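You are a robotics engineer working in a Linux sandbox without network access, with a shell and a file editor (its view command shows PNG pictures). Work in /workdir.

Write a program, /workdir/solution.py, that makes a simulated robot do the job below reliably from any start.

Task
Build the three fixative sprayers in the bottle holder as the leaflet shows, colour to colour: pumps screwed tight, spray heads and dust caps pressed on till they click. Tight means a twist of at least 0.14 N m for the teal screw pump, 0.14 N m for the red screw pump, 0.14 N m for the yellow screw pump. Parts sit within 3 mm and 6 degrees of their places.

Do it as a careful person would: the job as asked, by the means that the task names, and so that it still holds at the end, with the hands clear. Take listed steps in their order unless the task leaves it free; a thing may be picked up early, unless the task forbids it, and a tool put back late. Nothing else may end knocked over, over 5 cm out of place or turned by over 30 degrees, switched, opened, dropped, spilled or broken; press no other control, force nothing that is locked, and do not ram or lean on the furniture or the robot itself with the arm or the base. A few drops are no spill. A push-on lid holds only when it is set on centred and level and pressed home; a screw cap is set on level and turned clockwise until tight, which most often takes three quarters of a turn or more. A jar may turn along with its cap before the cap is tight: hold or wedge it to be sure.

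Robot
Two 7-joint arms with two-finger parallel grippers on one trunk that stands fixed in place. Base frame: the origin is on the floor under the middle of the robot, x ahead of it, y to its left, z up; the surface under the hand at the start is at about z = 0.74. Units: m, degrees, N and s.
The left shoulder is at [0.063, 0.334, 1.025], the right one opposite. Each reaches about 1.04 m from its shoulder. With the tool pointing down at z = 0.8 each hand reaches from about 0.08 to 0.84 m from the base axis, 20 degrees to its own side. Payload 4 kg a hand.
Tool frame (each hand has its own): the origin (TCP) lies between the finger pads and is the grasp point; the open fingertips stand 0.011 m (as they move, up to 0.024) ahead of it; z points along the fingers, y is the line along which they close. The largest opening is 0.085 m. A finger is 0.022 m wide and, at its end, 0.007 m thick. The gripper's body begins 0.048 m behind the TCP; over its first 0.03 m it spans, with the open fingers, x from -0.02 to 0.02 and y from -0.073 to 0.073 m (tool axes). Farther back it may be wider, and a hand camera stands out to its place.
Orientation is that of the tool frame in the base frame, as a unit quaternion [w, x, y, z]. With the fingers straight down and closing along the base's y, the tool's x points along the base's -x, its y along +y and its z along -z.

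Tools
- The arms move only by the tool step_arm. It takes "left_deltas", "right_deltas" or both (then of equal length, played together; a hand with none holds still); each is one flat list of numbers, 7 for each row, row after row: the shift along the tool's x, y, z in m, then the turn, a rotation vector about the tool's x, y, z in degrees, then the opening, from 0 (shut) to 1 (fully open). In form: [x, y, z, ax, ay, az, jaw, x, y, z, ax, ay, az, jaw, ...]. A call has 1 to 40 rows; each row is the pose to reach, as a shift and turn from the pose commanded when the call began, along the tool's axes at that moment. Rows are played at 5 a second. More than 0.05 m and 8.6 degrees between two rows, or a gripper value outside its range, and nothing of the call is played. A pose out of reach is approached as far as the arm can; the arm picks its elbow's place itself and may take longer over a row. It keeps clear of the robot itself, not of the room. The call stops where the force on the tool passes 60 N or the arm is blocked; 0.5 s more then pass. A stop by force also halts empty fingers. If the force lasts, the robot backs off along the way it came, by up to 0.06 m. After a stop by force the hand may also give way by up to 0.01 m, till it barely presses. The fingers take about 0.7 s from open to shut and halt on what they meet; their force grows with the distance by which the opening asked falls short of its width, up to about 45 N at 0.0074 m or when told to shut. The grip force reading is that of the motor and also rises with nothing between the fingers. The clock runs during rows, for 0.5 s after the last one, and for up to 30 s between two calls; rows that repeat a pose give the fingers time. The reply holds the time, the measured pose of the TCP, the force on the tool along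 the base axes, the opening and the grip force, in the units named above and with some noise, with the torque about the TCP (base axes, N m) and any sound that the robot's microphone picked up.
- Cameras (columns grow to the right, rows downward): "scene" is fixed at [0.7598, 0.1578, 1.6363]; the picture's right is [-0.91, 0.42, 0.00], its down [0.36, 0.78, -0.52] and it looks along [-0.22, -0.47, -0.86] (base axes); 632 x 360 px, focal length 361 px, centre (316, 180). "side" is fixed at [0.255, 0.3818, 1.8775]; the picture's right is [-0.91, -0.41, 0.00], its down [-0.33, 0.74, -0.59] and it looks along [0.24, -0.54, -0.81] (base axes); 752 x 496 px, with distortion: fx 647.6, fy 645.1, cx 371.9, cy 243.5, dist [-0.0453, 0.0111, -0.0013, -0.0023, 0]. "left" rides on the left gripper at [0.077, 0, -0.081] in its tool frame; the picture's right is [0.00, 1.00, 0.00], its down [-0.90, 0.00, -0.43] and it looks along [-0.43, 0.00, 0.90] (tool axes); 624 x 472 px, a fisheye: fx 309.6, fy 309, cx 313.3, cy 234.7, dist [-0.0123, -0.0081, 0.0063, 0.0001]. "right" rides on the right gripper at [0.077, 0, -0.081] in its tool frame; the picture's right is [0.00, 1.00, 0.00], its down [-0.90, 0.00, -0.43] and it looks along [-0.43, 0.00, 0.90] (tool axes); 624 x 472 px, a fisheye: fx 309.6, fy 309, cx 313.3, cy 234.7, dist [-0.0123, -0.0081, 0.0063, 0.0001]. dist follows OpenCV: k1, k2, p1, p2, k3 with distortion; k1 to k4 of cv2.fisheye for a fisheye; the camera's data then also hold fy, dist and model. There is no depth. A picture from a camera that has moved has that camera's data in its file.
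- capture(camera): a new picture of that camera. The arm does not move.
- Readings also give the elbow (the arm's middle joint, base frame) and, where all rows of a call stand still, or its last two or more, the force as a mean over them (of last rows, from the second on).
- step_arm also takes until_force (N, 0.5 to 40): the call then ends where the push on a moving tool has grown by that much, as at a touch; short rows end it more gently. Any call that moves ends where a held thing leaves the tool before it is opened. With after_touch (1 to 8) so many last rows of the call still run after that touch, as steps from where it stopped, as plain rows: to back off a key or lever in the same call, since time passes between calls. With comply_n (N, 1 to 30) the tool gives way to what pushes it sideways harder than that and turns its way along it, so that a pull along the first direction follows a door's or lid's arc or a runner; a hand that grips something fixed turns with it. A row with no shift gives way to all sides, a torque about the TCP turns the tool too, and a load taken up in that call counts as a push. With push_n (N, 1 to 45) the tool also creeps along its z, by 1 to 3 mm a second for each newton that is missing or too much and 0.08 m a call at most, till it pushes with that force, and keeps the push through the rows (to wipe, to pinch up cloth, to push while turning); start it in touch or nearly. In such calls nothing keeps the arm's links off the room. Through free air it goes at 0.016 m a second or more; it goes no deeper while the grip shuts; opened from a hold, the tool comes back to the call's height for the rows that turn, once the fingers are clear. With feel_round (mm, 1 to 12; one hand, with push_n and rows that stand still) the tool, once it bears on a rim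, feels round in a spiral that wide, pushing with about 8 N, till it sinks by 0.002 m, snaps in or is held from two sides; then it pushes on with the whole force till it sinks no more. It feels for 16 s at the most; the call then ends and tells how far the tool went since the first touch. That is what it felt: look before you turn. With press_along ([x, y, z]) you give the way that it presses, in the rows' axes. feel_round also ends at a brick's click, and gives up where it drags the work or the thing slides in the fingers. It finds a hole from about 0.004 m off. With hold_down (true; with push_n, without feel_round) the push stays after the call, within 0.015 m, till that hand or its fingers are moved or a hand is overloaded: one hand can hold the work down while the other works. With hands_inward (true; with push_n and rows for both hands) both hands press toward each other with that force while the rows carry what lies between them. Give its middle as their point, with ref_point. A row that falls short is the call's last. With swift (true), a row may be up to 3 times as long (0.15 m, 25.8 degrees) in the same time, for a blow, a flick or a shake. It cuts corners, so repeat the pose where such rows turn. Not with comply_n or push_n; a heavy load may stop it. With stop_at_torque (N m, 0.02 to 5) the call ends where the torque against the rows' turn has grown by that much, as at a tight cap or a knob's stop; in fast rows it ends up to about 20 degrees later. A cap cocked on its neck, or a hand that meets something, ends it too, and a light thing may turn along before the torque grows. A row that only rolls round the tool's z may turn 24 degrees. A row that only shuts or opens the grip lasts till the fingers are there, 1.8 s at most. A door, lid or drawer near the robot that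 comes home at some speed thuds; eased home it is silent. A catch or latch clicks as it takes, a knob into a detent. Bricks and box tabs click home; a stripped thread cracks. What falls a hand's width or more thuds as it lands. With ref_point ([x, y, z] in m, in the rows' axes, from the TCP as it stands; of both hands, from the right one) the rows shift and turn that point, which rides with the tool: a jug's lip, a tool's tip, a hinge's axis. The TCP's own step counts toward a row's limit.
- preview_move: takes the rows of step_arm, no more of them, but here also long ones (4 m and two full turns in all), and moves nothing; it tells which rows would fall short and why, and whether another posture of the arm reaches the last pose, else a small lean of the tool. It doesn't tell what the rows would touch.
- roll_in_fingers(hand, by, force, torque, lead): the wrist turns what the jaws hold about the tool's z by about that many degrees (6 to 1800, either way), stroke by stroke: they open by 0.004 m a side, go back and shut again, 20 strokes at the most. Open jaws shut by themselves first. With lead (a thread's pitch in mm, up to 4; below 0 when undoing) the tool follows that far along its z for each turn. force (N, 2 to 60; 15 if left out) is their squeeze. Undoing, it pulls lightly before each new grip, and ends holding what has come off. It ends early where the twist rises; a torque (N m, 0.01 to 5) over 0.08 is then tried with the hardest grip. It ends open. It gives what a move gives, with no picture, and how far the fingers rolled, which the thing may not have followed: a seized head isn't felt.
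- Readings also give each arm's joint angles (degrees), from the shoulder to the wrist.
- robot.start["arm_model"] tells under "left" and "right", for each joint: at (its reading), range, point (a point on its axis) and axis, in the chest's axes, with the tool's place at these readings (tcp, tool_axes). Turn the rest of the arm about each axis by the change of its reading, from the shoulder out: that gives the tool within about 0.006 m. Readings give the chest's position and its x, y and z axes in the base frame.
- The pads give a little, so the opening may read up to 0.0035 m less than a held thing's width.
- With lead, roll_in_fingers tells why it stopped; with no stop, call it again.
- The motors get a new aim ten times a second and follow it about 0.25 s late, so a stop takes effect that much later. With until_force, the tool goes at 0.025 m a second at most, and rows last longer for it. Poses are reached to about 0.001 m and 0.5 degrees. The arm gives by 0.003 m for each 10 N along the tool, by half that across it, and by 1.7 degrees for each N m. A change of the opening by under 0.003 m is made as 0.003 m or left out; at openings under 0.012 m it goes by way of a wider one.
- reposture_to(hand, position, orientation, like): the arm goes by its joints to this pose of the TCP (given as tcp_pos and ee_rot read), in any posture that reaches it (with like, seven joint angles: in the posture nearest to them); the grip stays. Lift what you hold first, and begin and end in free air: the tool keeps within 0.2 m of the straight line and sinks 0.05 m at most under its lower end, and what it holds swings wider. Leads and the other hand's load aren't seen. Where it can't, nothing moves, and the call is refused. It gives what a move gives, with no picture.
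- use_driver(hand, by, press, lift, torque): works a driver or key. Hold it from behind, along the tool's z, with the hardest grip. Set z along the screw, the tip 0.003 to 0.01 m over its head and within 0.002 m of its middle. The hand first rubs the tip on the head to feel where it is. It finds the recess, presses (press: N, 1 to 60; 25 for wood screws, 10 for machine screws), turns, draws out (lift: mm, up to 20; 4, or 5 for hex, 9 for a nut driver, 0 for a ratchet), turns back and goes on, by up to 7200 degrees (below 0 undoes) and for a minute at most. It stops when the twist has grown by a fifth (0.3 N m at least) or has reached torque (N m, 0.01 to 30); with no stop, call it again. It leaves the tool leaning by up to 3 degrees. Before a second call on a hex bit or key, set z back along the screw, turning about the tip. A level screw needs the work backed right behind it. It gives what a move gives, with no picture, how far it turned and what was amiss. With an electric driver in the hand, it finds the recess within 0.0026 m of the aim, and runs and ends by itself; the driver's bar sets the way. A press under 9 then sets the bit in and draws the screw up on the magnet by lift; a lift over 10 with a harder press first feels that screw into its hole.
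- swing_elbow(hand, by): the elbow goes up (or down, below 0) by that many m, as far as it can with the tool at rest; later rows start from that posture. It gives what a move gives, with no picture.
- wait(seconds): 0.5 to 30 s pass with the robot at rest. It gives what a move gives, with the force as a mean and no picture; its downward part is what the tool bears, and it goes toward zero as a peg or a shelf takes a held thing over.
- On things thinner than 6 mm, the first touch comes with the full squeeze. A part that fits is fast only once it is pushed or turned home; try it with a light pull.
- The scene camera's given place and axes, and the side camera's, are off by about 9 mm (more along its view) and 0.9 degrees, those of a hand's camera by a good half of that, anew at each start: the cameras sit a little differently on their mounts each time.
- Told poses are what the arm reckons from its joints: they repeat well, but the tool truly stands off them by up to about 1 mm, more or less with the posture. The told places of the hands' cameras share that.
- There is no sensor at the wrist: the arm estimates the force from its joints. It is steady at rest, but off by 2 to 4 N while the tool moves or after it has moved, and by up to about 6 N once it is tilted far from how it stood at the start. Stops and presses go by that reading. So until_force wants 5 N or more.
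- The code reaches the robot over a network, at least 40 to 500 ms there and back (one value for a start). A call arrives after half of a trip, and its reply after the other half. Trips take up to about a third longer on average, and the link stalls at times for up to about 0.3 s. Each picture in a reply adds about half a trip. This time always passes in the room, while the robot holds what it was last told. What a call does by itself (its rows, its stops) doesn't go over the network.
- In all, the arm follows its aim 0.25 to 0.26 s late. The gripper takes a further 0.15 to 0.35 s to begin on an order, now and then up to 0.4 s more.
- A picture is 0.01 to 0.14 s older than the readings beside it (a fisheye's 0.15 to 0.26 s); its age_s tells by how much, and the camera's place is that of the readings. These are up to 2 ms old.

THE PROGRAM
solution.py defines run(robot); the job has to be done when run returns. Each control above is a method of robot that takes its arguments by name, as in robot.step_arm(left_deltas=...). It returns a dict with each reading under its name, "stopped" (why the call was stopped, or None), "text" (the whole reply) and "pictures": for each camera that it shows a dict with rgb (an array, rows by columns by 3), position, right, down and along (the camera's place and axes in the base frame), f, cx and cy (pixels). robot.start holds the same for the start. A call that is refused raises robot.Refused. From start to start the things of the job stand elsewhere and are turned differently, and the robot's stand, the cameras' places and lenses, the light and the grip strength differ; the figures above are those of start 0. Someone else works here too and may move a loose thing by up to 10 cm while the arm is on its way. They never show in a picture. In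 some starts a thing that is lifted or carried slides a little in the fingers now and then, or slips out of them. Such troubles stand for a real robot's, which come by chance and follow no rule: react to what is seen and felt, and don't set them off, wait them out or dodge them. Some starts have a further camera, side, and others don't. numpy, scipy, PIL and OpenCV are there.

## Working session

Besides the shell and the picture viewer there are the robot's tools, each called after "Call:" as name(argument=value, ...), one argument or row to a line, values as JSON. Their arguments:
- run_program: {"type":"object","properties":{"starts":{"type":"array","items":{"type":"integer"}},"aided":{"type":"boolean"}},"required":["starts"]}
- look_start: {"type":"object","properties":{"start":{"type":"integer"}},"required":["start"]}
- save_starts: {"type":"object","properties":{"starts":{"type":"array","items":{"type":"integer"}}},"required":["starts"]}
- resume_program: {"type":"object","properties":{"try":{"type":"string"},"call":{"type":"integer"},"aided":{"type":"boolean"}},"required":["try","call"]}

Start 0 reads:
clock: 0.0
left_tcp_pos: [0.5364, -0.0819, 1.0105]
left_ee_rot: [0.0, -0.002, 1.0, -0.001]
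left_wrist_force: [0.0, 0.0, 0.0]
left_torque: [0.0, 0.0, 0.0]
left_width: 0.0852
left_grip_force: 0.0
left_joint angles: [36.8, 49.3, -13.0, 38.0, 9.8, 93.3, 135.1]
left_elbow: [0.3182, 0.1439, 1.3]
right_tcp_pos: [0.3731, -0.5672, 1.0196]
right_ee_rot: [0.0, 0.0, 1.0, 0.0]
right_wrist_force: [0.0, 0.0, 0.0]
right_torque: [0.0, 0.0, 0.0]
right_width: 0.0852
right_grip_force: 0.0
right_joint angles: [-21.3, 13.3, 20.1, 96.9, -4.8, 70.6, -137.5]
right_elbow: [0.1499, -0.3712, 1.4339]
chest position: [0.0001, 0.0, 1.0246]
chest axes: [[1.0, 0.0, 0.0], [0.0, 1.0, 0.0], [0.0, 0.0, 1.0]]
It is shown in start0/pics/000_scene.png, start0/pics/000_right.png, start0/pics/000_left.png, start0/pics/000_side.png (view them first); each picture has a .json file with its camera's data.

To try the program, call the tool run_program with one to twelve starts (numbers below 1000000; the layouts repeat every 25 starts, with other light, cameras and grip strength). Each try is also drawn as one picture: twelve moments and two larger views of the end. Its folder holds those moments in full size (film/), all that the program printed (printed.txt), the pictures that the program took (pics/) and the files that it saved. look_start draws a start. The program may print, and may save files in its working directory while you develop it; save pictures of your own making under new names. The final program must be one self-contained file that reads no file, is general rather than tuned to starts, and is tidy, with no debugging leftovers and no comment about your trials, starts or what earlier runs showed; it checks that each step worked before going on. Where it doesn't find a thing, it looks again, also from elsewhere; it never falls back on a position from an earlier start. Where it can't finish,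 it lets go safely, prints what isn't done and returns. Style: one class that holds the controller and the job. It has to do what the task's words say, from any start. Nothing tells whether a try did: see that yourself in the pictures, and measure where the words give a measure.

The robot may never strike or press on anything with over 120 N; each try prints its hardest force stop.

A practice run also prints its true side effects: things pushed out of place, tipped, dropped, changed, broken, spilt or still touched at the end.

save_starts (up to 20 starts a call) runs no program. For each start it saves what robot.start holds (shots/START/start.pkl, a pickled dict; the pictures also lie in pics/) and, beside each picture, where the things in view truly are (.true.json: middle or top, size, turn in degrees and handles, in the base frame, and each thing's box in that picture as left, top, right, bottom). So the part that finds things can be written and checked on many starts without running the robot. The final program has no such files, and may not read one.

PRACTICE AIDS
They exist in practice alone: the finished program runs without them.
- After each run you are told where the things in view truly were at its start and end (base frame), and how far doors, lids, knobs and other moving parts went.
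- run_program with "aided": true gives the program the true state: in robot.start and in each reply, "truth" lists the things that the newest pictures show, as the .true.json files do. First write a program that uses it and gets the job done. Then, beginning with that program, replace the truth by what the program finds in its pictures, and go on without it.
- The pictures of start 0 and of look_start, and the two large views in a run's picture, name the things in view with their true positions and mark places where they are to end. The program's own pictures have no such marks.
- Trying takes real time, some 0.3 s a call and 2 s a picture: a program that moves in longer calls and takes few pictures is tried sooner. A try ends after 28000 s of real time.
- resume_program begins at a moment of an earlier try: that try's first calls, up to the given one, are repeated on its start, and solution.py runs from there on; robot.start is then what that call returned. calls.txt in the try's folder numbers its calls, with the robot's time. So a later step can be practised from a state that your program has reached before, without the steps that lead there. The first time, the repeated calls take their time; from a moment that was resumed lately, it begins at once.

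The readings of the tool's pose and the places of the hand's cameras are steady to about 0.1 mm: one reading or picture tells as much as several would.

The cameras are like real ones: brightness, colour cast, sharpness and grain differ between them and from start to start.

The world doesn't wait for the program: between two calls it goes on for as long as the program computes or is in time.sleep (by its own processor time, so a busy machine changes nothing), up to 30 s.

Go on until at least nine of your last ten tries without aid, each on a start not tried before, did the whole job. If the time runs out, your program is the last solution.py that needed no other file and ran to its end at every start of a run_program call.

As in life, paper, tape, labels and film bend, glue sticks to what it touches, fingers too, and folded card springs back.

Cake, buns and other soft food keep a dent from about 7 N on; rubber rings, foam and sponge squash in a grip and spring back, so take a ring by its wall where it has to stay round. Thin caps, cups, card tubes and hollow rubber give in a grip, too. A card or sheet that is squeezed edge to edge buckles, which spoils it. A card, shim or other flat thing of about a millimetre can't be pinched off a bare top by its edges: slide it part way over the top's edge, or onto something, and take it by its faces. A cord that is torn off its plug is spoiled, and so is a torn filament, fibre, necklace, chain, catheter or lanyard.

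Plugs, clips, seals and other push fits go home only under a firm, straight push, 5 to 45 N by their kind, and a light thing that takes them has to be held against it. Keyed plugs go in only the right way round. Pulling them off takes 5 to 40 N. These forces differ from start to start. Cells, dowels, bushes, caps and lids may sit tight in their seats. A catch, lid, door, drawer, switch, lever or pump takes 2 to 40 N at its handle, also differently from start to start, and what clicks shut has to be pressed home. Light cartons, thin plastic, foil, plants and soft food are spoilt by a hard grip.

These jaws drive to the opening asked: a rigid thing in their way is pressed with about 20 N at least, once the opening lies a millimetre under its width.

```bash
cd /workdir; ls -laR . | head -50; cat start0/pics/*.json; nproc; python3 -c "import cv2, scipy, numpy; print(cv2.__version__, scipy.__version__, numpy.__version__)"; pip list 2>/dev/null
```

```text
.:
total 16
drwxr-xr-x  4 agent agent 4096 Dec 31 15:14 .
drwxr-xr-x 22 root  root  4096 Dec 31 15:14 ..
drwxr-xr-x  2 agent agent 4096 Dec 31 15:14 pics
drwxr-xr-x  3 agent agent 4096 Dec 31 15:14 start0

./pics:
total 8
drwxr-xr-x 2 agent agent 4096 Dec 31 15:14 .
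drwxr-xr-x 4 agent agent 4096 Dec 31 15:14 ..

./start0:
total 12
drwxr-xr-x 3 agent agent 4096 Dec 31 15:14 .
drwxr-xr-x 4 agent agent 4096 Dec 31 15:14 ..
drwxr-xr-x 2 agent agent 4096 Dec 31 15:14 pics

./start0/pics:
total 1776
drwxr-xr-x 2 agent agent   4096 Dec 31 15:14 .
drwxr-xr-x 3 agent agent   4096 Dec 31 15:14 ..
-rw-r--r-- 1 agent agent    273 Jan  1  1970 000_left.json
-rw-r--r-- 1 agent agent 467851 Jan  1  1970 000_left.png
-rw-r--r-- 1 agent agent    274 Jan  1  1970 000_right.json
-rw-r--r-- 1 agent agent 384118 Jan  1  1970 000_right.png
-rw-r--r-- 1 agent agent    197 Jan  1  1970 000_scene.json
-rw-r--r-- 1 agent agent 398616 Jan  1  1970 000_scene.png
-rw-r--r-- 1 agent agent    273 Jan  1  1970 000_side.json
-rw-r--r-- 1 agent agent 534646 Jan  1  1970 000_side.png
{"position": [0.4593, -0.0821, 1.0927], "right": [-0.0012, 1.0, -0.0016], "down": [0.903, 0.0018, 0.4296], "along": [0.4296, -0.0009, -0.903], "f": 309.6, "cx": 313.3, "cy": 234.7, "fy": 309.0, "dist": [-0.0123, -0.0081, 0.0063, 0.0001], "model": "fisheye", "age_s": 0.187}{"position": [0.2959, -0.5658, 1.1001], "right": [0.002, 1.0, -0.0007], "down": [0.9031, -0.0015, 0.4295], "along": [0.4295, -0.0014, -0.9031], "f": 309.6, "cx": 313.3, "cy": 234.7, "fy": 309.0, "dist": [-0.0123, -0.0081, 0.0063, 0.0001], "model": "fisheye", "age_s": 0.192}{"position": [0.7598, 0.1578, 1.6363], "right": [-0.9076, 0.4198, 0.0], "down": [0.3596, 0.7775, -0.516], "along": [-0.2166, -0.4683, -0.8566], "f": 361.4, "cx": 316.0, "cy": 180.0, "age_s": 0.033}{"position": [0.255, 0.3818, 1.8775], "right": [-0.914, -0.4056, 0.0], "down": [-0.3285, 0.7404, -0.5864], "along": [0.2379, -0.536, -0.81], "f": 647.6, "cx": 371.9, "cy": 243.5, "fy": 645.1, "dist": [-0.0453, 0.0111, -0.0013, -0.0023, 0], "model": "radial",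 "age_s": 0.05}2
4.12.0 1.16.1 2.3.5
```

View /workdir/start0/pics/000_scene.png

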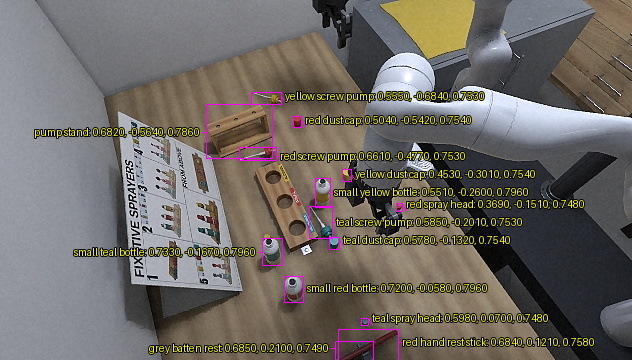

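View /workdir/start0/pics/000_side.png

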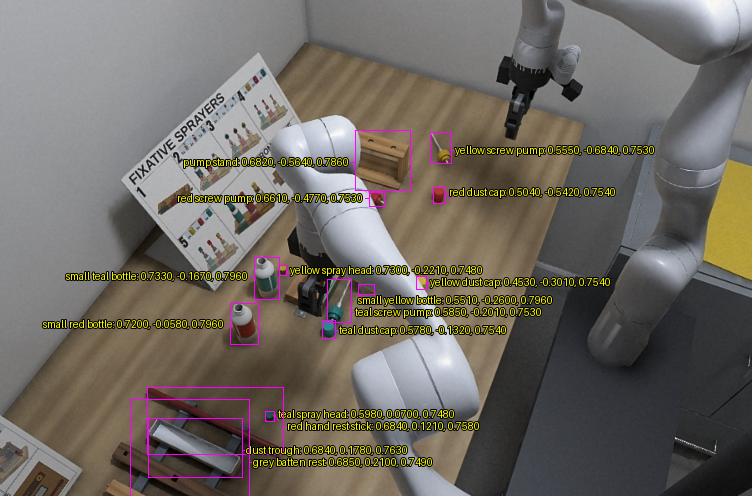

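View /workdir/start0/pics/000_left.png

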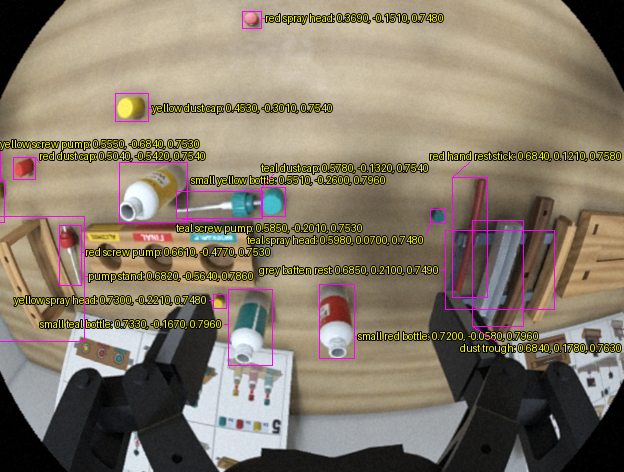

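View /workdir/start0/pics/000_right.png

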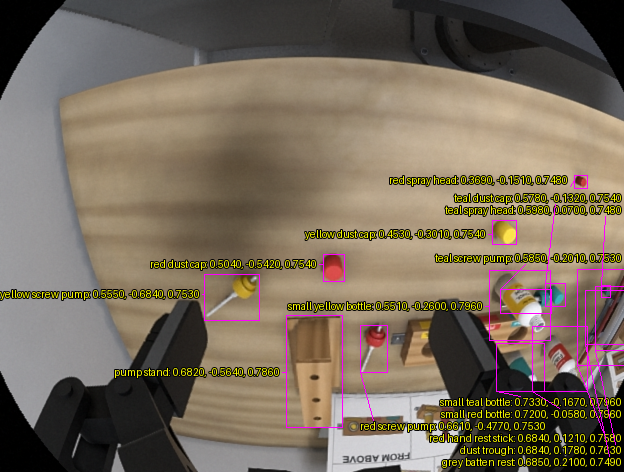

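Call:
save_starts(
  starts=[0,1,2,3,4,5,6,7,8,9,10,11],
)

```text
shots/0: start.pkl, pics/000_scene.true.json, pics/000_right.true.json, pics/000_left.true.json, pics/000_side.true.json
shots/1: start.pkl, pics/000_scene.true.json, pics/000_right.true.json, pics/000_left.true.json, pics/000_side.true.json
shots/2: start.pkl, pics/000_scene.true.json, pics/000_right.true.json, pics/000_left.true.json, pics/000_side.true.json
shots/3: start.pkl, pics/000_scene.true.json, pics/000_right.true.json, pics/000_left.true.json, pics/000_side.true.json
shots/4: start.pkl, pics/000_scene.true.json, pics/000_right.true.json, pics/000_left.true.json, pics/000_side.true.json
shots/5: start.pkl, pics/000_scene.true.json, pics/000_right.true.json, pics/000_left.true.json, pics/000_side.true.json
shots/6: start.pkl, pics/000_scene.true.json, pics/000_right.true.json, pics/000_left.true.json, pics/000_side.true.json
shots/7: start.pkl, pics/000_scene.true.json, pics/000_right.true.json, pics/000_left.true.json, pics/000_side.true.json
shots/8: start.pkl, pics/000_scene.true.json, pics/000_right.true.json, pics/000_left.true.json, pics/000_side.true.json
shots/9: start.pkl, pics/000_scene.true.json, pics/000_right.true.json, pics/000_left.true.json, pics/000_side.true.json
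shots/10: start.pkl, pics/000_scene.true.json, pics/000_right.true.json, pics/000_left.true.json, pics/000_side.true.json
shots/11: start.pkl, pics/000_scene.true.json, pics/000_right.true.json, pics/000_left.true.json, pics/000_side.true.json
```

```bash
cd /workdir; ls shots/0 shots/0/pics; cat shots/0/pics/000_scene.true.json; echo; python3 -c "
import pickle
s=pickle.load(open('shots/0/start.pkl','rb'))
for k,v in s.items():
    if k=='pictures':
        for c,p in v.items():
            print(c,{a:(b if a!='rgb' else b.shape) for a,b in p.items()})
    else: print(k,repr(v))
"
```

```text
shots/0:
pics
start.pkl

shots/0/pics:
000_left.json
000_left.png
000_left.true.json
000_right.json
000_right.png
000_right.true.json
000_scene.json
000_scene.png
000_scene.true.json
000_side.json
000_side.png
000_side.true.json
{"time_s": 0.0, "things": [{"name": "small teal bottle", "centre": [0.733, -0.167, 0.796], "size": [0.04, 0.04, 0.112], "yaw": 60.0, "tilt": 0, "foot_top_z": [0.74, 0.852], "box": [262, 238, 282, 265]}, {"name": "small red bottle", "centre": [0.72, -0.058, 0.796], "size": [0.04, 0.04, 0.112], "yaw": 0.0, "tilt": 0, "foot_top_z": [0.74, 0.852], "box": [284, 276, 303, 302]}, {"name": "small yellow bottle", "centre": [0.551, -0.26, 0.796], "size": [0.04, 0.04, 0.112], "yaw": -91.0, "tilt": 0, "foot_top_z": [0.74, 0.852], "box": [315, 178, 330, 207]}, {"name": "teal screw pump", "centre": [0.585, -0.201, 0.753], "size": [0.029, 0.029, 0.112], "yaw": -3.0, "tilt": 88, "foot_top_z": [0.733, 0.773], "box": [309, 206, 332, 238]}, {"name": "teal spray head", "centre": [0.598, 0.07, 0.748], "size": [0.015, 0.015, 0.016], "yaw": -73.0, "tilt": 0, "foot_top_z": [0.74, 0.756], "box": [361, 318, 368, 325]}, {"name": "teal dust cap", "centre": [0.578, -0.132, 0.754], "size":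 [0.025, 0.025, 0.029], "yaw": -114.0, "tilt": 0, "foot_top_z": [0.74, 0.769], "box": [329, 237, 339, 249]}, {"name": "red screw pump", "centre": [0.661, -0.477, 0.753], "size": [0.029, 0.029, 0.112], "yaw": -100.0, "tilt": 88, "foot_top_z": [0.731, 0.776], "box": [239, 147, 276, 160]}, {"name": "red spray head", "centre": [0.369, -0.151, 0.748], "size": [0.015, 0.015, 0.016], "yaw": 92.0, "tilt": 0, "foot_top_z": [0.74, 0.756], "box": [396, 203, 402, 211]}, {"name": "red dust cap", "centre": [0.504, -0.542, 0.754], "size": [0.025, 0.025, 0.029], "yaw": 178.0, "tilt": 0, "foot_top_z": [0.74, 0.769], "box": [293, 116, 301, 127]}, {"name": "yellow screw pump", "centre": [0.555, -0.684, 0.753], "size": [0.029, 0.029, 0.112], "yaw": 41.0, "tilt": 88, "foot_top_z": [0.733, 0.773], "box": [251, 92, 281, 104]}, {"name": "yellow spray head", "centre": [0.73, -0.221, 0.748], "size": [0.015, 0.015, 0.016], "yaw": -149.0, "tilt": 0, "foot_top_z": [0.74, 0.756]}, {"name": "yellow dust cap", "centre": [0.453, -0.301, 0.754], "size": [0.025, 0.025, 0.029], "yaw": -2.0, "tilt": 0, "foot_top_z": [0.74, 0.769], "box": [342, 169, 351, 181]}, {"name": "red hand rest stick", "centre": [0.684, 0.121, 0.758], "size": [0.28, 0.012, 0.012], "yaw": 0.0, "tilt": 13, "foot_top_z": [0.751, 0.765], "box": [338, 329, 398, 360]}, {"name": "dust trough", "centre": [0.684, 0.178, 0.763], "size": [0.17, 0.032, 0.022], "yaw": 0.0, "tilt": 0, "foot_top_z": [0.752, 0.774]}, {"name": "pump stand", "centre": [0.682, -0.564, 0.786], "size": [0.17, 0.08, 0.092], "yaw": 2.0, "tilt": 0, "foot_top_z": [0.74, 0.832], "box": [206, 104, 272, 158]}, {"name": "grey batten rest", "centre": [0.685, 0.21, 0.749], "size": [0.21, 0.128, 0.018], "yaw": -90.0, "tilt": 0, "foot_top_z": [0.74, 0.758], "box": [335, 341, 373, 360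]}]}
stopped None
text 'clock: 0.0\nleft_tcp_pos: [0.5364, -0.0819, 1.0105]\nleft_ee_rot: [0.0, -0.002, 1.0, -0.001]\nleft_wrist_force: [0.0, 0.0, 0.0]\nleft_torque: [0.0, 0.0, 0.0]\nleft_width: 0.0852\nleft_grip_force: 0.0\nleft_joint angles: [36.8, 49.3, -13.0, 38.0, 9.8, 93.3, 135.1]\nleft_elbow: [0.3182, 0.1439, 1.3]\nright_tcp_pos: [0.3731, -0.5672, 1.0196]\nright_ee_rot: [0.0, 0.0, 1.0, 0.0]\nright_wrist_force: [0.0, 0.0, 0.0]\nright_torque: [0.0, 0.0, 0.0]\nright_width: 0.0852\nright_grip_force: 0.0\nright_joint angles: [-21.3, 13.3, 20.1, 96.9, -4.8, 70.6, -137.5]\nright_elbow: [0.1499, -0.3712, 1.4339]\nchest position: [0.0001, 0.0, 1.0246]\nchest axes: [[1.0, 0.0, 0.0], [0.0, 1.0, 0.0], [0.0, 0.0, 1.0]]'
clock 0.0
left_tcp_pos [0.5364, -0.0819, 1.0105]
left_ee_rot [0.0, -0.002, 1.0, -0.001]
left_wrist_force [0.0, 0.0, 0.0]
left_torque [0.0, 0.0, 0.0]
left_width 0.0852
left_grip_force 0.0
left_joint angles [36.8, 49.3, -13.0, 38.0, 9.8, 93.3, 135.1]
left_elbow [0.3182, 0.1439, 1.3]
right_tcp_pos [0.3731, -0.5672, 1.0196]
right_ee_rot [0.0, 0.0, 1.0, 0.0]
right_wrist_force [0.0, 0.0, 0.0]
right_torque [0.0, 0.0, 0.0]
right_width 0.0852
right_grip_force 0.0
right_joint angles [-21.3, 13.3, 20.1, 96.9, -4.8, 70.6, -137.5]
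right_elbow [0.1499, -0.3712, 1.4339]
chest position [0.0001, 0.0, 1.0246]
chest axes [[1.0, 0.0, 0.0], [0.0, 1.0, 0.0], [0.0, 0.0, 1.0]]
scene {'position': array([0.7598, 0.1578, 1.6363]), 'right': array([-0.9076,  0.4198,  0.    ]), 'down': array([ 0.3596,  0.7775, -0.516 ]), 'along': array([-0.2166, -0.4683, -0.8566]), 'f': 361.4, 'cx': 316.0, 'cy': 180.0, 'age_s': 0.033, 'rgb': (360, 632, 3)}
right {'position': array([ 0.2959, -0.5658,  1.1001]), 'right': array([ 2.e-03,  1.e+00, -7.e-04]), 'down': array([ 0.9031, -0.0015,  0.4295]), 'along': array([ 0.4295, -0.0014, -0.9031]), 'f': 309.6, 'cx': 313.3, 'cy': 234.7, 'fy': 309.0, 'dist': array([-0.0123, -0.0081,  0.0063,  0.0001]), 'model': 'fisheye', 'age_s': 0.192, 'rgb': (472, 624, 3)}
left {'position': array([ 0.4593, -0.0821,  1.0927]), 'right': array([-0.0012,  1.    , -0.0016]), 'down': array([0.903 , 0.0018, 0.4296]), 'along': array([ 4.296e-01, -9.000e-04, -9.030e-01]), 'f': 309.6, 'cx': 313.3, 'cy': 234.7, 'fy': 309.0, 'dist': array([-0.0123, -0.0081,  0.0063,  0.0001]), 'model': 'fisheye', 'age_s': 0.187, 'rgb': (472, 624, 3)}
side {'position': array([0.255 , 0.3818, 1.8775]), 'right': array([-0.914 , -0.4056,  0.    ]), 'down': array([-0.3285,  0.7404, -0.5864]), 'along': array([ 0.2379, -0.536 , -0.81  ]), 'f': 647.6, 'cx': 371.9, 'cy': 243.5, 'fy': 645.1, 'dist': array([-0.0453,  0.0111, -0.0013, -0.0023,  0.    ]), 'model': 'radial', 'age_s': 0.05, 'rgb': (496, 752, 3)}
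arm_model {'left': {'at': [36.78, 49.29, -12.96, 38.02, 9.76, 93.3, 135.11], 'range': [[-175.0, 175.0], [-126.0, 126.0], [-175.0, 175.0], [2.0, 145.0], [-175.0, 175.0], [-117.0, 117.0], [-175.0, 175.0]], 'point': [[0.06, 0.33, -0.1284], [0.0632, 0.3343, 0.0], [0.1948, 0.2439, 0.1372], [0.318, 0.144, 0.2755], [0.4614, -0.0069, 0.2888], [0.5364, -0.0814, 0.2951], [0.5363, -0.0817, 0.1276]], 'axis': [[0.0, 0.0, -1.0], [0.5988, 0.8009, 0.0], [0.6071, -0.4539, 0.6522], [0.7006, 0.693, -0.1699], [0.7092, -0.7026, 0.0588], [0.7038, 0.7104, -0.0006], [0.0004, -0.0013, -1.0]], 'slides': [False, False, False, False, False, False, False], 'tcp': [0.5364, -0.0819, -0.0144], 'tool_axes': [[-1.0, -0.0027, -0.0004], [-0.0027, 1.0, -0.0013], [0.0004, -0.0013, -1.0]]}, 'right': {'at': [-21.34, 13.31, 20.13, 96.89, -4.81, 70.61, -137.46], 'range': [[-175.0, 175.0], [-126.0, 126.0], [-175.0, 175.0], [2.0, 145.0], [-175.0, 175.0], [-117.0, 117.0], [-175.0, 175.0]], 'point': [[0.06, -0.33, -0.1284], [0.058, -0.335, 0.0], [0.1008, -0.3586, 0.2047], [0.1501, -0.3714, 0.4089], [0.2991, -0.4996, 0.3394], [0.3728, -0.5671, 0.3042], [0.373, -0.5671, 0.1368]], 'axis': [[0.0, 0.0, 1.0], [0.364, 0.9314, 0.0], [-0.2145, 0.0838, -0.9731], [0.6536, 0.7527, -0.0792], [-0.6948, 0.6383, 0.3314], [0.6765, 0.7365, -0.0002], [-0.0002, 0.0005, 1.0]], 'slides': [False, False, False, False, False, False, False], 'tcp': [0.373, -0.5671, -0.0053], 'tool_axes': [[-1.0, 0.0005, -0.0002], [0.0005, 1.0, -0.0005], [0.0002, -0.0005, -1.0]]}}
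```

Call:
save_starts(
  starts=[12,13,14,15,16,17,18,19,20,21,22,23,24],
)

```text
shots/12: start.pkl, pics/000_scene.true.json, pics/000_right.true.json, pics/000_left.true.json, pics/000_side.true.json
shots/13: start.pkl, pics/000_scene.true.json, pics/000_right.true.json, pics/000_left.true.json, pics/000_side.true.json
shots/14: start.pkl, pics/000_scene.true.json, pics/000_right.true.json, pics/000_left.true.json, pics/000_side.true.json
shots/15: start.pkl, pics/000_scene.true.json, pics/000_right.true.json, pics/000_left.true.json, pics/000_side.true.json
shots/16: start.pkl, pics/000_scene.true.json, pics/000_right.true.json, pics/000_left.true.json, pics/000_side.true.json
shots/17: start.pkl, pics/000_scene.true.json, pics/000_right.true.json, pics/000_left.true.json, pics/000_side.true.json
shots/18: start.pkl, pics/000_scene.true.json, pics/000_right.true.json, pics/000_left.true.json, pics/000_side.true.json
shots/19: start.pkl, pics/000_scene.true.json, pics/000_right.true.json, pics/000_left.true.json, pics/000_side.true.json
shots/20: start.pkl, pics/000_scene.true.json, pics/000_right.true.json, pics/000_left.true.json, pics/000_side.true.json
shots/21: start.pkl, pics/000_scene.true.json, pics/000_right.true.json, pics/000_left.true.json, pics/000_side.true.json
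shots/22: start.pkl, pics/000_scene.true.json, pics/000_right.true.json, pics/000_left.true.json, pics/000_side.true.json
shots/23: start.pkl, pics/000_scene.true.json, pics/000_right.true.json, pics/000_left.true.json, pics/000_side.true.json
shots/24: start.pkl, pics/000_scene.true.json, pics/000_right.true.json, pics/000_left.true.json, pics/000_side.true.json
```

```bash
cd /workdir; cat > summ.py <<'E'
import pickle, json, glob, sys
for s in range(25):
    st=pickle.load(open(f'shots/{s}/start.pkl','rb'))
    th={}
    for f in glob.glob(f'shots/{s}/pics/*.true.json'):
        for t in json.load(open(f))['things']: th[t['name']]=t
    print('==',s,list(st['pictures']), st['left_tcp_pos'], st['right_tcp_pos'], st['chest position'], st['pictures']['scene']['position'], st['pictures']['scene']['rgb'].shape, st['pictures']['left']['rgb'].shape)
    if s<6:
      for n,t in sorted(th.items()): print('   ',n,t['centre'],t['size'],t['yaw'],t['tilt'],t['foot_top_z'], {k:v for k,v in t.items() if k not in ('name','centre','size','yaw','tilt','foot_top_z','box')})
E
python3 summ.py
```

```text
== 0 ['scene', 'right', 'left', 'side'] [0.5364, -0.0819, 1.0105] [0.3731, -0.5672, 1.0196] [0.0001, 0.0, 1.0246] [0.7598 0.1578 1.6363] (360, 632, 3) (472, 624, 3)
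    dust trough [0.684, 0.178, 0.763] [0.17, 0.032, 0.022] 0.0 0 [0.752, 0.774] {}
    grey batten rest [0.685, 0.21, 0.749] [0.21, 0.128, 0.018] -90.0 0 [0.74, 0.758] {}
    pump stand [0.682, -0.564, 0.786] [0.17, 0.08, 0.092] 2.0 0 [0.74, 0.832] {}
    red dust cap [0.504, -0.542, 0.754] [0.025, 0.025, 0.029] 178.0 0 [0.74, 0.769] {}
    red hand rest stick [0.684, 0.121, 0.758] [0.28, 0.012, 0.012] 0.0 13 [0.751, 0.765] {}
    red screw pump [0.661, -0.477, 0.753] [0.029, 0.029, 0.112] -100.0 88 [0.731, 0.776] {}
    red spray head [0.369, -0.151, 0.748] [0.015, 0.015, 0.016] 92.0 0 [0.74, 0.756] {}
    small red bottle [0.72, -0.058, 0.796] [0.04, 0.04, 0.112] 0.0 0 [0.74, 0.852] {}
    small teal bottle [0.733, -0.167, 0.796] [0.04, 0.04, 0.112] 60.0 0 [0.74, 0.852] {}
    small yellow bottle [0.551, -0.26, 0.796] [0.04, 0.04, 0.112] -91.0 0 [0.74, 0.852] {}
    teal dust cap [0.578, -0.132, 0.754] [0.025, 0.025, 0.029] -114.0 0 [0.74, 0.769] {}
    teal screw pump [0.585, -0.201, 0.753] [0.029, 0.029, 0.112] -3.0 88 [0.733, 0.773] {}
    teal spray head [0.598, 0.07, 0.748] [0.015, 0.015, 0.016] -73.0 0 [0.74, 0.756] {}
    yellow dust cap [0.453, -0.301, 0.754] [0.025, 0.025, 0.029] -2.0 0 [0.74, 0.769] {}
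    yellow screw pump [0.555, -0.684, 0.753] [0.029, 0.029, 0.112] 41.0 88 [0.733, 0.773] {}
    yellow spray head [0.73, -0.221, 0.748] [0.015, 0.015, 0.016] -149.0 0 [0.74, 0.756] {}
== 1 ['scene', 'right', 'left', 'side'] [0.3753, -0.0312, 1.0911] [0.3607, -0.5273, 1.0542] [-0.0, -0.0001, 1.0247] [0.8006 0.05   1.6288] (360, 632, 3) (472, 624, 3)
    pump stand [0.544, -0.571, 0.786] [0.17, 0.08, 0.092] 16.0 0 [0.74, 0.832] {}
    red dust cap [0.713, -0.261, 0.754] [0.025, 0.025, 0.029] -72.0 0 [0.74, 0.769] {}
    red hand rest stick [0.634, 0.071, 0.758] [0.28, 0.012, 0.012] 0.0 13 [0.751, 0.765] {}
    red screw pump [0.618, -0.521, 0.753] [0.029, 0.029, 0.112] -120.0 88 [0.733, 0.773] {}
    red spray head [0.466, -0.322, 0.748] [0.015, 0.015, 0.016] 36.0 0 [0.74, 0.756] {}
    small red bottle [0.71, -0.199, 0.796] [0.04, 0.04, 0.112] 166.0 0 [0.74, 0.852] {}
    small teal bottle [0.727, -0.351, 0.796] [0.04, 0.04, 0.112] 66.0 0 [0.74, 0.852] {}
    small yellow bottle [0.517, -0.165, 0.796] [0.04, 0.04, 0.112] 6.0 0 [0.74, 0.852] {}
    teal dust cap [0.777, -0.635, 0.754] [0.025, 0.025, 0.029] 126.0 0 [0.74, 0.769] {}
    teal screw pump [0.498, -0.416, 0.753] [0.029, 0.029, 0.112] 135.0 88 [0.733, 0.773] {}
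    teal spray head [0.486, -0.212, 0.748] [0.015, 0.015, 0.016] 4.0 0 [0.74, 0.756] {}
    yellow dust cap [0.699, -0.739, 0.754] [0.025, 0.025, 0.029] -87.0 0 [0.74, 0.769] {}
    yellow screw pump [0.553, -0.701, 0.753] [0.029, 0.029, 0.112] 111.0 88 [0.731, 0.776] {}
    yellow spray head [0.519, -0.308, 0.748] [0.015, 0.015, 0.016] -80.0 0 [0.74, 0.756] {}
== 2 ['scene', 'right', 'left', 'side'] [0.3741, -0.0401, 1.0286] [0.4433, -0.6027, 1.0501] [0.0, 0.0001, 1.0248] [0.3882 0.3358 1.4654] (360, 632, 3) (472, 624, 3)
    dust trough [0.634, 0.178, 0.763] [0.17, 0.032, 0.022] 0.0 0 [0.752, 0.774] {}
    pump stand [0.572, -0.579, 0.786] [0.17, 0.08, 0.092] -16.0 0 [0.74, 0.832] {}
    red dust cap [0.673, -0.257, 0.754] [0.025, 0.025, 0.029] -13.0 0 [0.74, 0.769] {}
    red hand rest stick [0.634, 0.121, 0.758] [0.28, 0.012, 0.012] 0.0 13 [0.751, 0.765] {}
    red screw pump [0.568, -0.633, 0.753] [0.029, 0.029, 0.112] 132.0 88 [0.733, 0.773] {}
    red spray head [0.669, -0.061, 0.748] [0.015, 0.015, 0.016] 113.0 0 [0.74, 0.756] {}
    small red bottle [0.586, 0.039, 0.796] [0.04, 0.04, 0.112] 88.0 0 [0.74, 0.852] {}
    small teal bottle [0.5, -0.103, 0.796] [0.04, 0.04, 0.112] 76.0 0 [0.74, 0.852] {}
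    small yellow bottle [0.606, -0.051, 0.796] [0.04, 0.04, 0.112] 0.0 0 [0.74, 0.852] {}
    teal dust cap [0.522, -0.637, 0.754] [0.025, 0.025, 0.029] -15.0 0 [0.74, 0.769] {}
    teal screw pump [0.716, -0.441, 0.753] [0.029, 0.029, 0.112] 59.0 88 [0.733, 0.773] {}
    teal spray head [0.698, -0.187, 0.748] [0.015, 0.015, 0.016] 89.0 0 [0.74, 0.756] {}
    yellow dust cap [0.496, -0.179, 0.754] [0.025, 0.025, 0.029] -75.0 0 [0.74, 0.769] {}
    yellow screw pump [0.663, -0.373, 0.753] [0.029, 0.029, 0.112] -23.0 88 [0.733, 0.773] {}
    yellow spray head [0.721, -0.238, 0.748] [0.015, 0.015, 0.016] -31.0 0 [0.74, 0.756] {}
== 3 ['scene', 'right', 'left', 'side'] [0.3747, -0.0363, 1.0333] [0.4031, -0.5757, 1.014] [-0.0002, 0.0, 1.0249] [0.577 0.253 1.544] (360, 632, 3) (472, 624, 3)
    dust trough [0.634, 0.128, 0.763] [0.17, 0.032, 0.022] 0.0 0 [0.752, 0.774] {}
    grey batten rest [0.635, 0.16, 0.749] [0.21, 0.128, 0.018] -90.0 0 [0.74, 0.758] {}
    pump stand [0.63, -0.608, 0.786] [0.17, 0.08, 0.092] 0.0 0 [0.74, 0.832] {}
    red dust cap [0.704, -0.268, 0.754] [0.025, 0.025, 0.029] 35.0 0 [0.74, 0.769] {}
    red hand rest stick [0.634, 0.071, 0.758] [0.28, 0.012, 0.012] 0.0 13 [0.751, 0.765] {}
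    red screw pump [0.521, -0.582, 0.753] [0.029, 0.029, 0.112] -8.0 88 [0.733, 0.773] {}
    red spray head [0.408, -0.074, 0.748] [0.015, 0.015, 0.016] -164.0 0 [0.74, 0.756] {}
    small red bottle [0.404, -0.231, 0.796] [0.04, 0.04, 0.112] 88.0 0 [0.74, 0.852] {}
    small teal bottle [0.497, -0.216, 0.796] [0.04, 0.04, 0.112] -31.0 0 [0.74, 0.852] {}
    small yellow bottle [0.556, -0.006, 0.796] [0.04, 0.04, 0.112] -4.0 0 [0.74, 0.852] {}
    teal dust cap [0.69, -0.4, 0.754] [0.025, 0.025, 0.029] -120.0 0 [0.74, 0.769] {}
    teal screw pump [0.777, -0.588, 0.753] [0.029, 0.029, 0.112] 71.0 88 [0.733, 0.773] {}
    teal spray head [0.7, -0.351, 0.748] [0.015, 0.015, 0.016] -87.0 0 [0.74, 0.756] {}
    yellow dust cap [0.695, -0.497, 0.754] [0.025, 0.025, 0.029] 19.0 0 [0.74, 0.769] {}
    yellow screw pump [0.567, -0.69, 0.753] [0.029, 0.029, 0.112] 95.0 88 [0.733, 0.773] {}
    yellow spray head [0.436, -0.302, 0.748] [0.015, 0.015, 0.016] 3.0 0 [0.74, 0.756] {}
== 4 ['scene', 'right', 'left', 'side'] [0.3755, -0.0193, 0.9932] [0.4447, -0.5382, 1.081] [-0.0, -0.0001, 1.0246] [0.6127 0.2864 1.5773] (360, 632, 3) (472, 624, 3)
    dust trough [0.634, 0.128, 0.763] [0.17, 0.032, 0.022] 0.0 0 [0.752, 0.774] {}
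    grey batten rest [0.635, 0.16, 0.749] [0.21, 0.128, 0.018] -90.0 0 [0.74, 0.758] {}
    pump stand [0.63, -0.608, 0.786] [0.17, 0.08, 0.092] 0.0 0 [0.74, 0.832] {}
    red dust cap [0.475, -0.482, 0.754] [0.025, 0.025, 0.029] 29.0 0 [0.74, 0.769] {}
    red hand rest stick [0.634, 0.071, 0.758] [0.28, 0.012, 0.012] 0.0 13 [0.751, 0.765] {}
    red screw pump [0.647, -0.479, 0.753] [0.029, 0.029, 0.112] 117.0 88 [0.733, 0.773] {}
    red spray head [0.722, -0.303, 0.748] [0.015, 0.015, 0.016] -37.0 0 [0.74, 0.756] {}
    small red bottle [0.67, -0.014, 0.796] [0.04, 0.04, 0.112] 56.0 0 [0.74, 0.852] {}
    small teal bottle [0.487, -0.008, 0.796] [0.04, 0.04, 0.112] 8.0 0 [0.74, 0.852] {}
    small yellow bottle [0.543, -0.075, 0.796] [0.04, 0.04, 0.112] 111.0 0 [0.74, 0.852] {}
    teal dust cap [0.517, -0.413, 0.754] [0.025, 0.025, 0.029] 53.0 0 [0.74, 0.769] {}
    teal screw pump [0.461, -0.346, 0.753] [0.029, 0.029, 0.112] -116.0 88 [0.733, 0.773] {}
    teal spray head [0.691, -0.254, 0.748] [0.015, 0.015, 0.016] -159.0 0 [0.74, 0.756] {}
    yellow dust cap [0.376, -0.566, 0.754] [0.025, 0.025, 0.029] 21.0 0 [0.74, 0.769] {}
    yellow screw pump [0.76, -0.648, 0.753] [0.029, 0.029, 0.112] -6.0 88 [0.733, 0.773] {}
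    yellow spray head [0.529, -0.464, 0.748] [0.015, 0.015, 0.016] -105.0 0 [0.74, 0.756] {}
== 5 ['scene', 'right', 'left', 'side'] [0.3763, 0.0147, 0.9905] [0.4218, -0.4069, 1.0239] [0.0001, 0.0001, 1.0246] [0.4254 0.4062 1.4237] (360, 632, 3) (472, 624, 3)
    dust trough [0.634, 0.178, 0.763] [0.17, 0.032, 0.022] 0.0 0 [0.752, 0.774] {}
    grey batten rest [0.634, 0.21, 0.749] [0.21, 0.128, 0.018] -90.0 0 [0.74, 0.758] {}
    pump stand [0.63, -0.558, 0.786] [0.17, 0.08, 0.092] 0.0 0 [0.74, 0.832] {}
    red dust cap [0.711, -0.233, 0.754] [0.025, 0.025, 0.029] -129.0 0 [0.74, 0.769] {}
    red hand rest stick [0.634, 0.121, 0.758] [0.28, 0.012, 0.012] 0.0 13 [0.751, 0.765] {}
    red screw pump [0.477, -0.306, 0.753] [0.029, 0.029, 0.112] 11.0 88 [0.733, 0.773] {}
    red spray head [0.663, -0.163, 0.748] [0.015, 0.015, 0.016] -63.0 0 [0.74, 0.756] {}
    small red bottle [0.722, -0.101, 0.796] [0.04, 0.04, 0.112] -159.0 0 [0.74, 0.852] {}
    small teal bottle [0.478, -0.013, 0.796] [0.04, 0.04, 0.112] 173.0 0 [0.74, 0.852] {}
    small yellow bottle [0.46, -0.201, 0.796] [0.04, 0.04, 0.112] 19.0 0 [0.74, 0.852] {}
    teal dust cap [0.651, -0.645, 0.754] [0.025, 0.025, 0.029] -60.0 0 [0.74, 0.769] {}
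    teal screw pump [0.695, -0.375, 0.753] [0.029, 0.029, 0.112] -68.0 88 [0.733, 0.773] {}
    teal spray head [0.631, 0.017, 0.748] [0.015, 0.015, 0.016] 174.0 0 [0.74, 0.756] {}
    yellow dust cap [0.741, -0.298, 0.754] [0.025, 0.025, 0.029] 175.0 0 [0.74, 0.769] {}
    yellow screw pump [0.702, -0.438, 0.753] [0.029, 0.029, 0.112] -129.0 88 [0.733, 0.773] {}
    yellow spray head [0.587, 0.051, 0.748] [0.015, 0.015, 0.016] -117.0 0 [0.74, 0.756] {}
== 6 ['scene', 'right', 'left', 'side'] [0.5368, -0.0871, 0.9901] [0.4647, -0.6104, 1.0528] [-0.0, -0.0002, 1.0248] [0.2841 0.4277 1.35  ] (360, 632, 3) (472, 624, 3)
== 7 ['scene', 'right', 'left', 'side'] [0.5423, -0.0349, 1.0672] [0.4001, -0.6057, 1.0549] [0.0, -0.0001, 1.0248] [0.1046 0.1999 1.4181] (360, 632, 3) (472, 624, 3)
== 8 ['scene', 'right', 'left', 'side'] [0.5429, -0.0146, 1.0706] [0.3847, -0.527, 1.0725] [-0.0001, -0.0, 1.025] [0.7837 0.3232 1.3987] (360, 632, 3) (472, 624, 3)
== 9 ['scene', 'right', 'left', 'side'] [0.3744, -0.0368, 1.0465] [0.468, -0.4176, 1.0593] [-0.0, -0.0001, 1.0246] [0.3139 0.35   1.3647] (360, 632, 3) (472, 624, 3)
== 10 ['scene', 'right', 'left', 'side'] [0.4516, -0.0867, 1.0451] [0.4425, -0.5653, 0.9898] [0.0, -0.0, 1.0249] [0.8532 0.4622 1.7433] (360, 632, 3) (472, 624, 3)
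== 11 ['scene', 'right', 'left', 'side'] [0.54, -0.0614, 1.0638] [0.4336, -0.5163, 1.0952] [0.0, 0.0002, 1.0249] [0.7285 0.3335 1.4684] (360, 632, 3) (472, 624, 3)
== 12 ['scene', 'right', 'left', 'side'] [0.4532, -0.0782, 1.0944] [0.4161, -0.4688, 1.0919] [0.0001, 0.0001, 1.0249] [ 0.8731 -0.7612  1.5743] (360, 632, 3) (472, 624, 3)
== 13 ['scene', 'right', 'left', 'side'] [0.4507, -0.0904, 1.0951] [0.488, -0.5288, 1.0046] [-0.0, -0.0, 1.0248] [0.3984 0.3339 1.4613] (360, 632, 3) (472, 624, 3)
== 14 ['scene', 'right', 'left', 'side'] [0.3759, 0.0111, 1.0503] [0.4804, -0.5046, 0.9909] [0.0, 0.0002, 1.0249] [0.4075 0.4095 1.4061] (360, 632, 3) (472, 624, 3)
== 15 ['scene', 'right', 'left', 'side'] [0.3758, -0.0188, 1.0139] [0.4101, -0.5874, 1.0061] [-0.0, -0.0001, 1.0248] [0.7219 0.124  1.6277] (360, 632, 3) (472, 624, 3)
== 16 ['scene', 'right', 'left', 'side'] [0.5344, -0.0983, 1.0075] [0.4459, -0.5013, 1.1084] [0.0, 0.0003, 1.0249] [0.0879 0.1309 1.4006] (360, 632, 3) (472, 624, 3)
== 17 ['scene', 'right', 'left', 'side'] [0.3753, -0.0254, 1.0013] [0.4827, -0.5409, 1.0508] [-0.0, 0.0001, 1.0248] [0.8649 0.3533 1.4104] (360, 632, 3) (472, 624, 3)
== 18 ['scene', 'right', 'left', 'side'] [0.376, -0.0009, 1.0894] [0.409, -0.6209, 1.0299] [0.0, 0.0001, 1.0248] [0.6163 0.4142 1.3829] (360, 632, 3) (472, 624, 3)
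== 19 ['scene', 'right', 'left', 'side'] [0.3761, -0.0065, 1.0143] [0.3936, -0.5568, 1.0352] [-0.0, -0.0, 1.0247] [ 0.805  -0.715   1.6216] (360, 632, 3) (472, 624, 3)
== 20 ['scene', 'right', 'left', 'side'] [0.3759, -0.0201, 0.9978] [0.4734, -0.5925, 1.0093] [-0.0001, 0.0003, 1.025] [0.3336 0.223  1.5459] (360, 632, 3) (472, 624, 3)
== 21 ['scene', 'right', 'left', 'side'] [0.5197, 0.4504, 1.0453] [0.4567, -0.5254, 1.0797] [0.0001, -0.0, 1.0248] [0.1922 0.6071 1.5018] (360, 632, 3) (472, 624, 3)
== 22 ['scene', 'right', 'left', 'side'] [0.3759, 0.0116, 1.028] [0.5073, -0.5558, 1.0393] [-0.0001, -0.0001, 1.025] [0.4543 0.3485 1.4154] (360, 632, 3) (472, 624, 3)
== 23 ['scene', 'right', 'left', 'side'] [0.3759, -0.0129, 0.9866] [0.3403, -0.5003, 1.0856] [0.0001, -0.0, 1.0249] [ 0.8018 -0.7652  1.6702] (360, 632, 3) (472, 624, 3)
== 24 ['scene', 'right', 'left', 'side'] [0.5408, -0.0551, 1.0863] [0.4425, -0.4444, 1.0799] [0.0, -0.0, 1.0248] [ 0.1521 -0.8123  1.3291] (360, 632, 3) (472, 624, 3)
```

```bash
cd /workdir; cat > mont.py <<'E'
import cv2, numpy as np, sys
def mont(files, out, cols=2, scale=1.0):
    ims=[cv2.imread(f) for f in files]
    ims=[cv2.resize(i,None,fx=scale,fy=scale,interpolation=cv2.INTER_CUBIC if scale>1 else cv2.INTER_AREA) for i in ims]
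    h=max(i.shape[0] for i in ims); w=max(i.shape[1] for i in ims)
    rows=(len(ims)+cols-1)//cols
    M=np.zeros((rows*h,cols*w,3),np.uint8)
    for k,i in enumerate(ims):
        r,c=divmod(k,cols); M[r*h:r*h+i.shape[0],c*w:c*w+i.shape[1]]=i
        cv2.putText(M,files[k].split('/')[-1][:-4]+' '+files[k].split('/')[-3] if files[k].count('/')>1 else files[k],(c*w+4,r*h+14),0,0.45,(0,255,255),1)
    cv2.imwrite(out,M)
if __name__=='__main__':
    mont(sys.argv[4:],sys.argv[1],int(sys.argv[2]),float(sys.argv[3]))
E
python3 mont.py m1.png 3 1 shots/{1,2,3,4,5,6}/pics/000_left.png; python3 mont.py m2.png 3 1 shots/{1,2,3,4,5,6}/pics/000_right.png;  python3 mont.py m3.png 3 1 shots/{1,2,7,12,19,24}/pics/000_scene.png
```

```text
(no output)
```

View /workdir/m1.png

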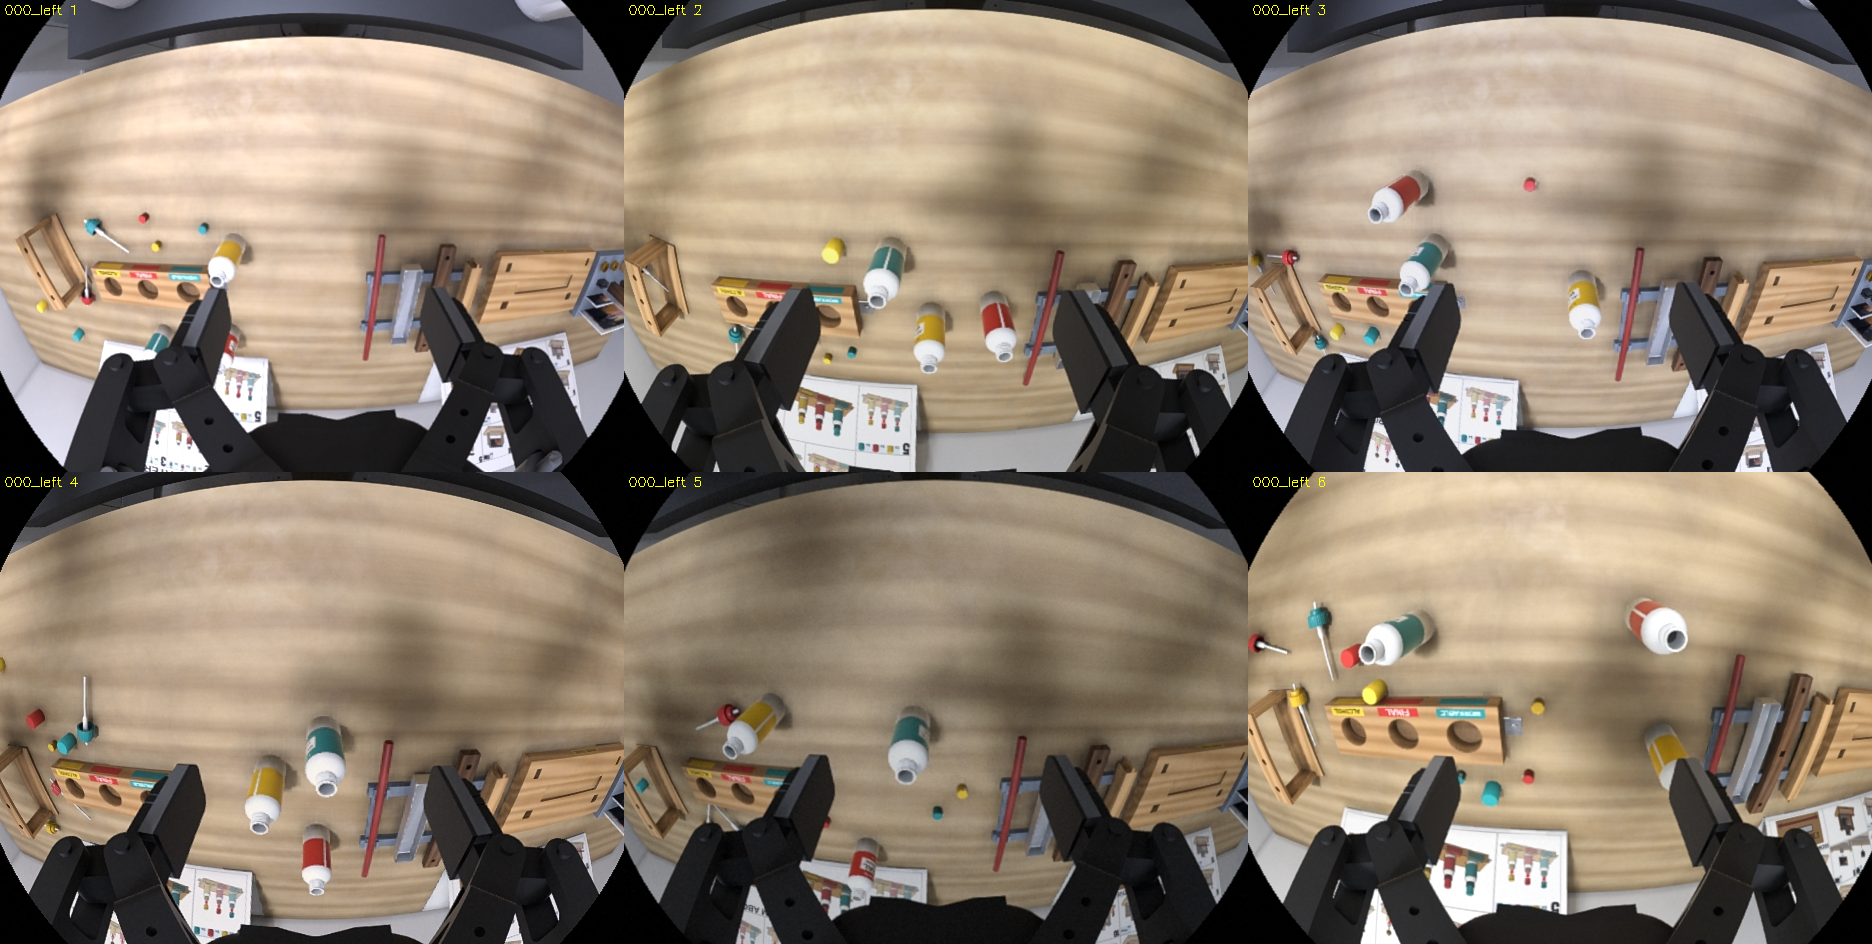

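View /workdir/m3.png

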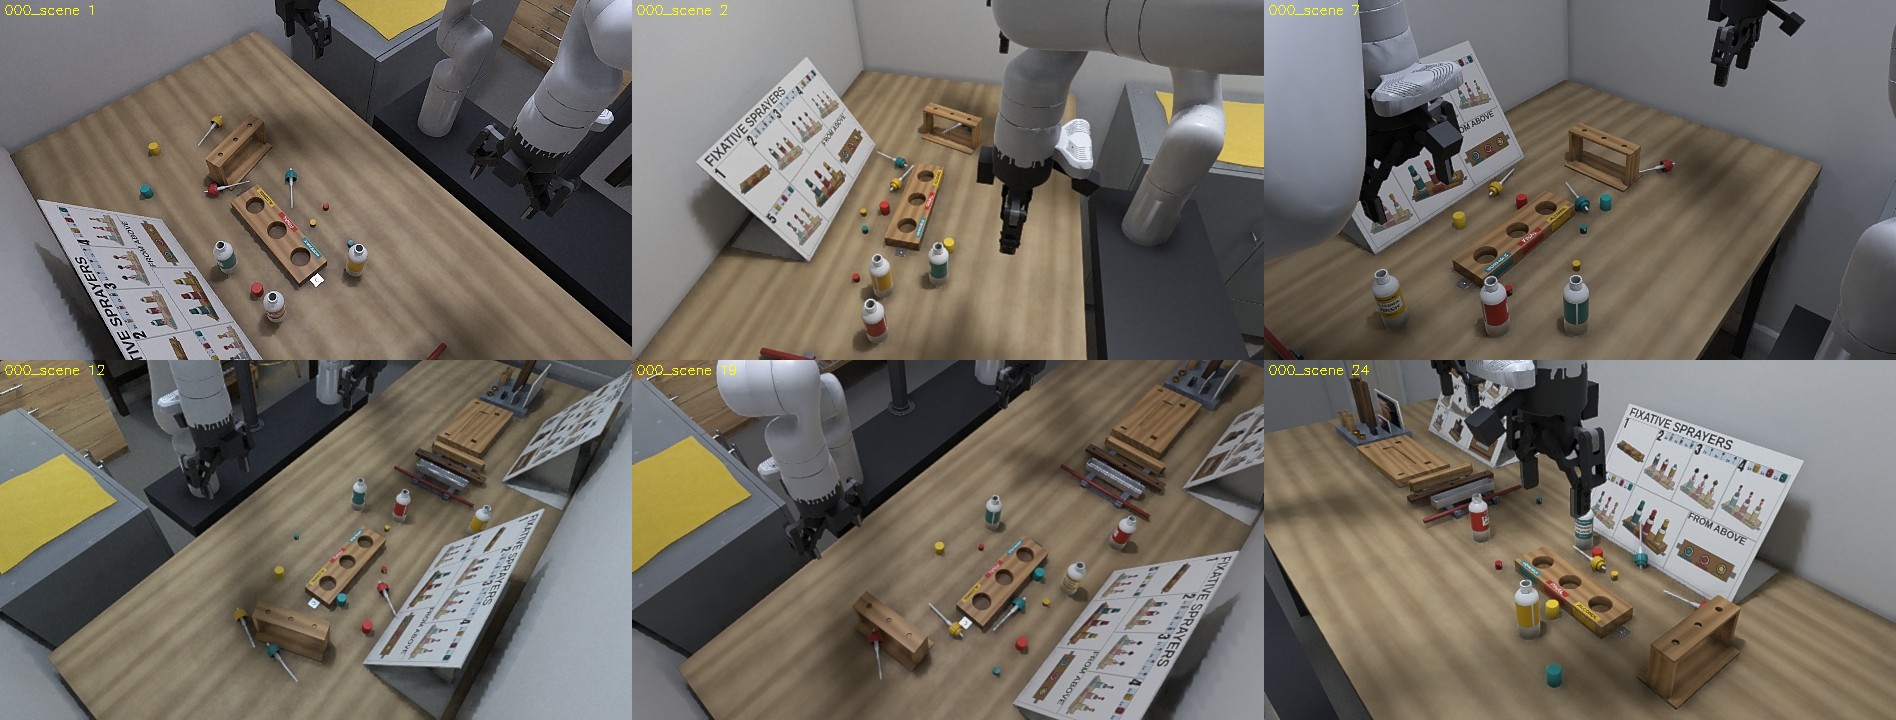

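Call:
look_start(
  start=3,
)

```text
clock: 0.0
left_tcp_pos: [0.3747, -0.0363, 1.0333]
left_ee_rot: [0.0, 0.0, 1.0, 0.0]
left_wrist_force: [0.0, 0.0, 0.0]
left_torque: [0.0, 0.0, 0.0]
left_width: 0.0851
left_grip_force: 0.0
left_joint angles: [52.3, 24.5, 4.8, 77.4, -2.0, 78.2, 132.5]
left_elbow: [0.1711, 0.1952, 1.4069]
right_tcp_pos: [0.4031, -0.5757, 1.014]
right_ee_rot: [0.001, 0.0, 1.0, 0.0]
right_wrist_force: [0.0, 0.0, 0.0]
right_torque: [0.0, 0.0, 0.0]
right_width: 0.0851
right_grip_force: 0.0
right_joint angles: [-20.5, 17.5, 20.6, 92.5, -6.4, 71.1, -137.7]
right_elbow: [0.178, -0.38, 1.426]
chest position: [-0.0002, 0.0, 1.0249]
chest axes: [[1.0, 0.0, 0.0], [0.0, 1.0, 0.0], [0.0, 0.0, 1.0]]
pictures: runs/003_start3/pics/000_scene.png, runs/003_start3/pics/000_right.png, runs/003_start3/pics/000_left.png, runs/003_start3/pics/000_side.png
```

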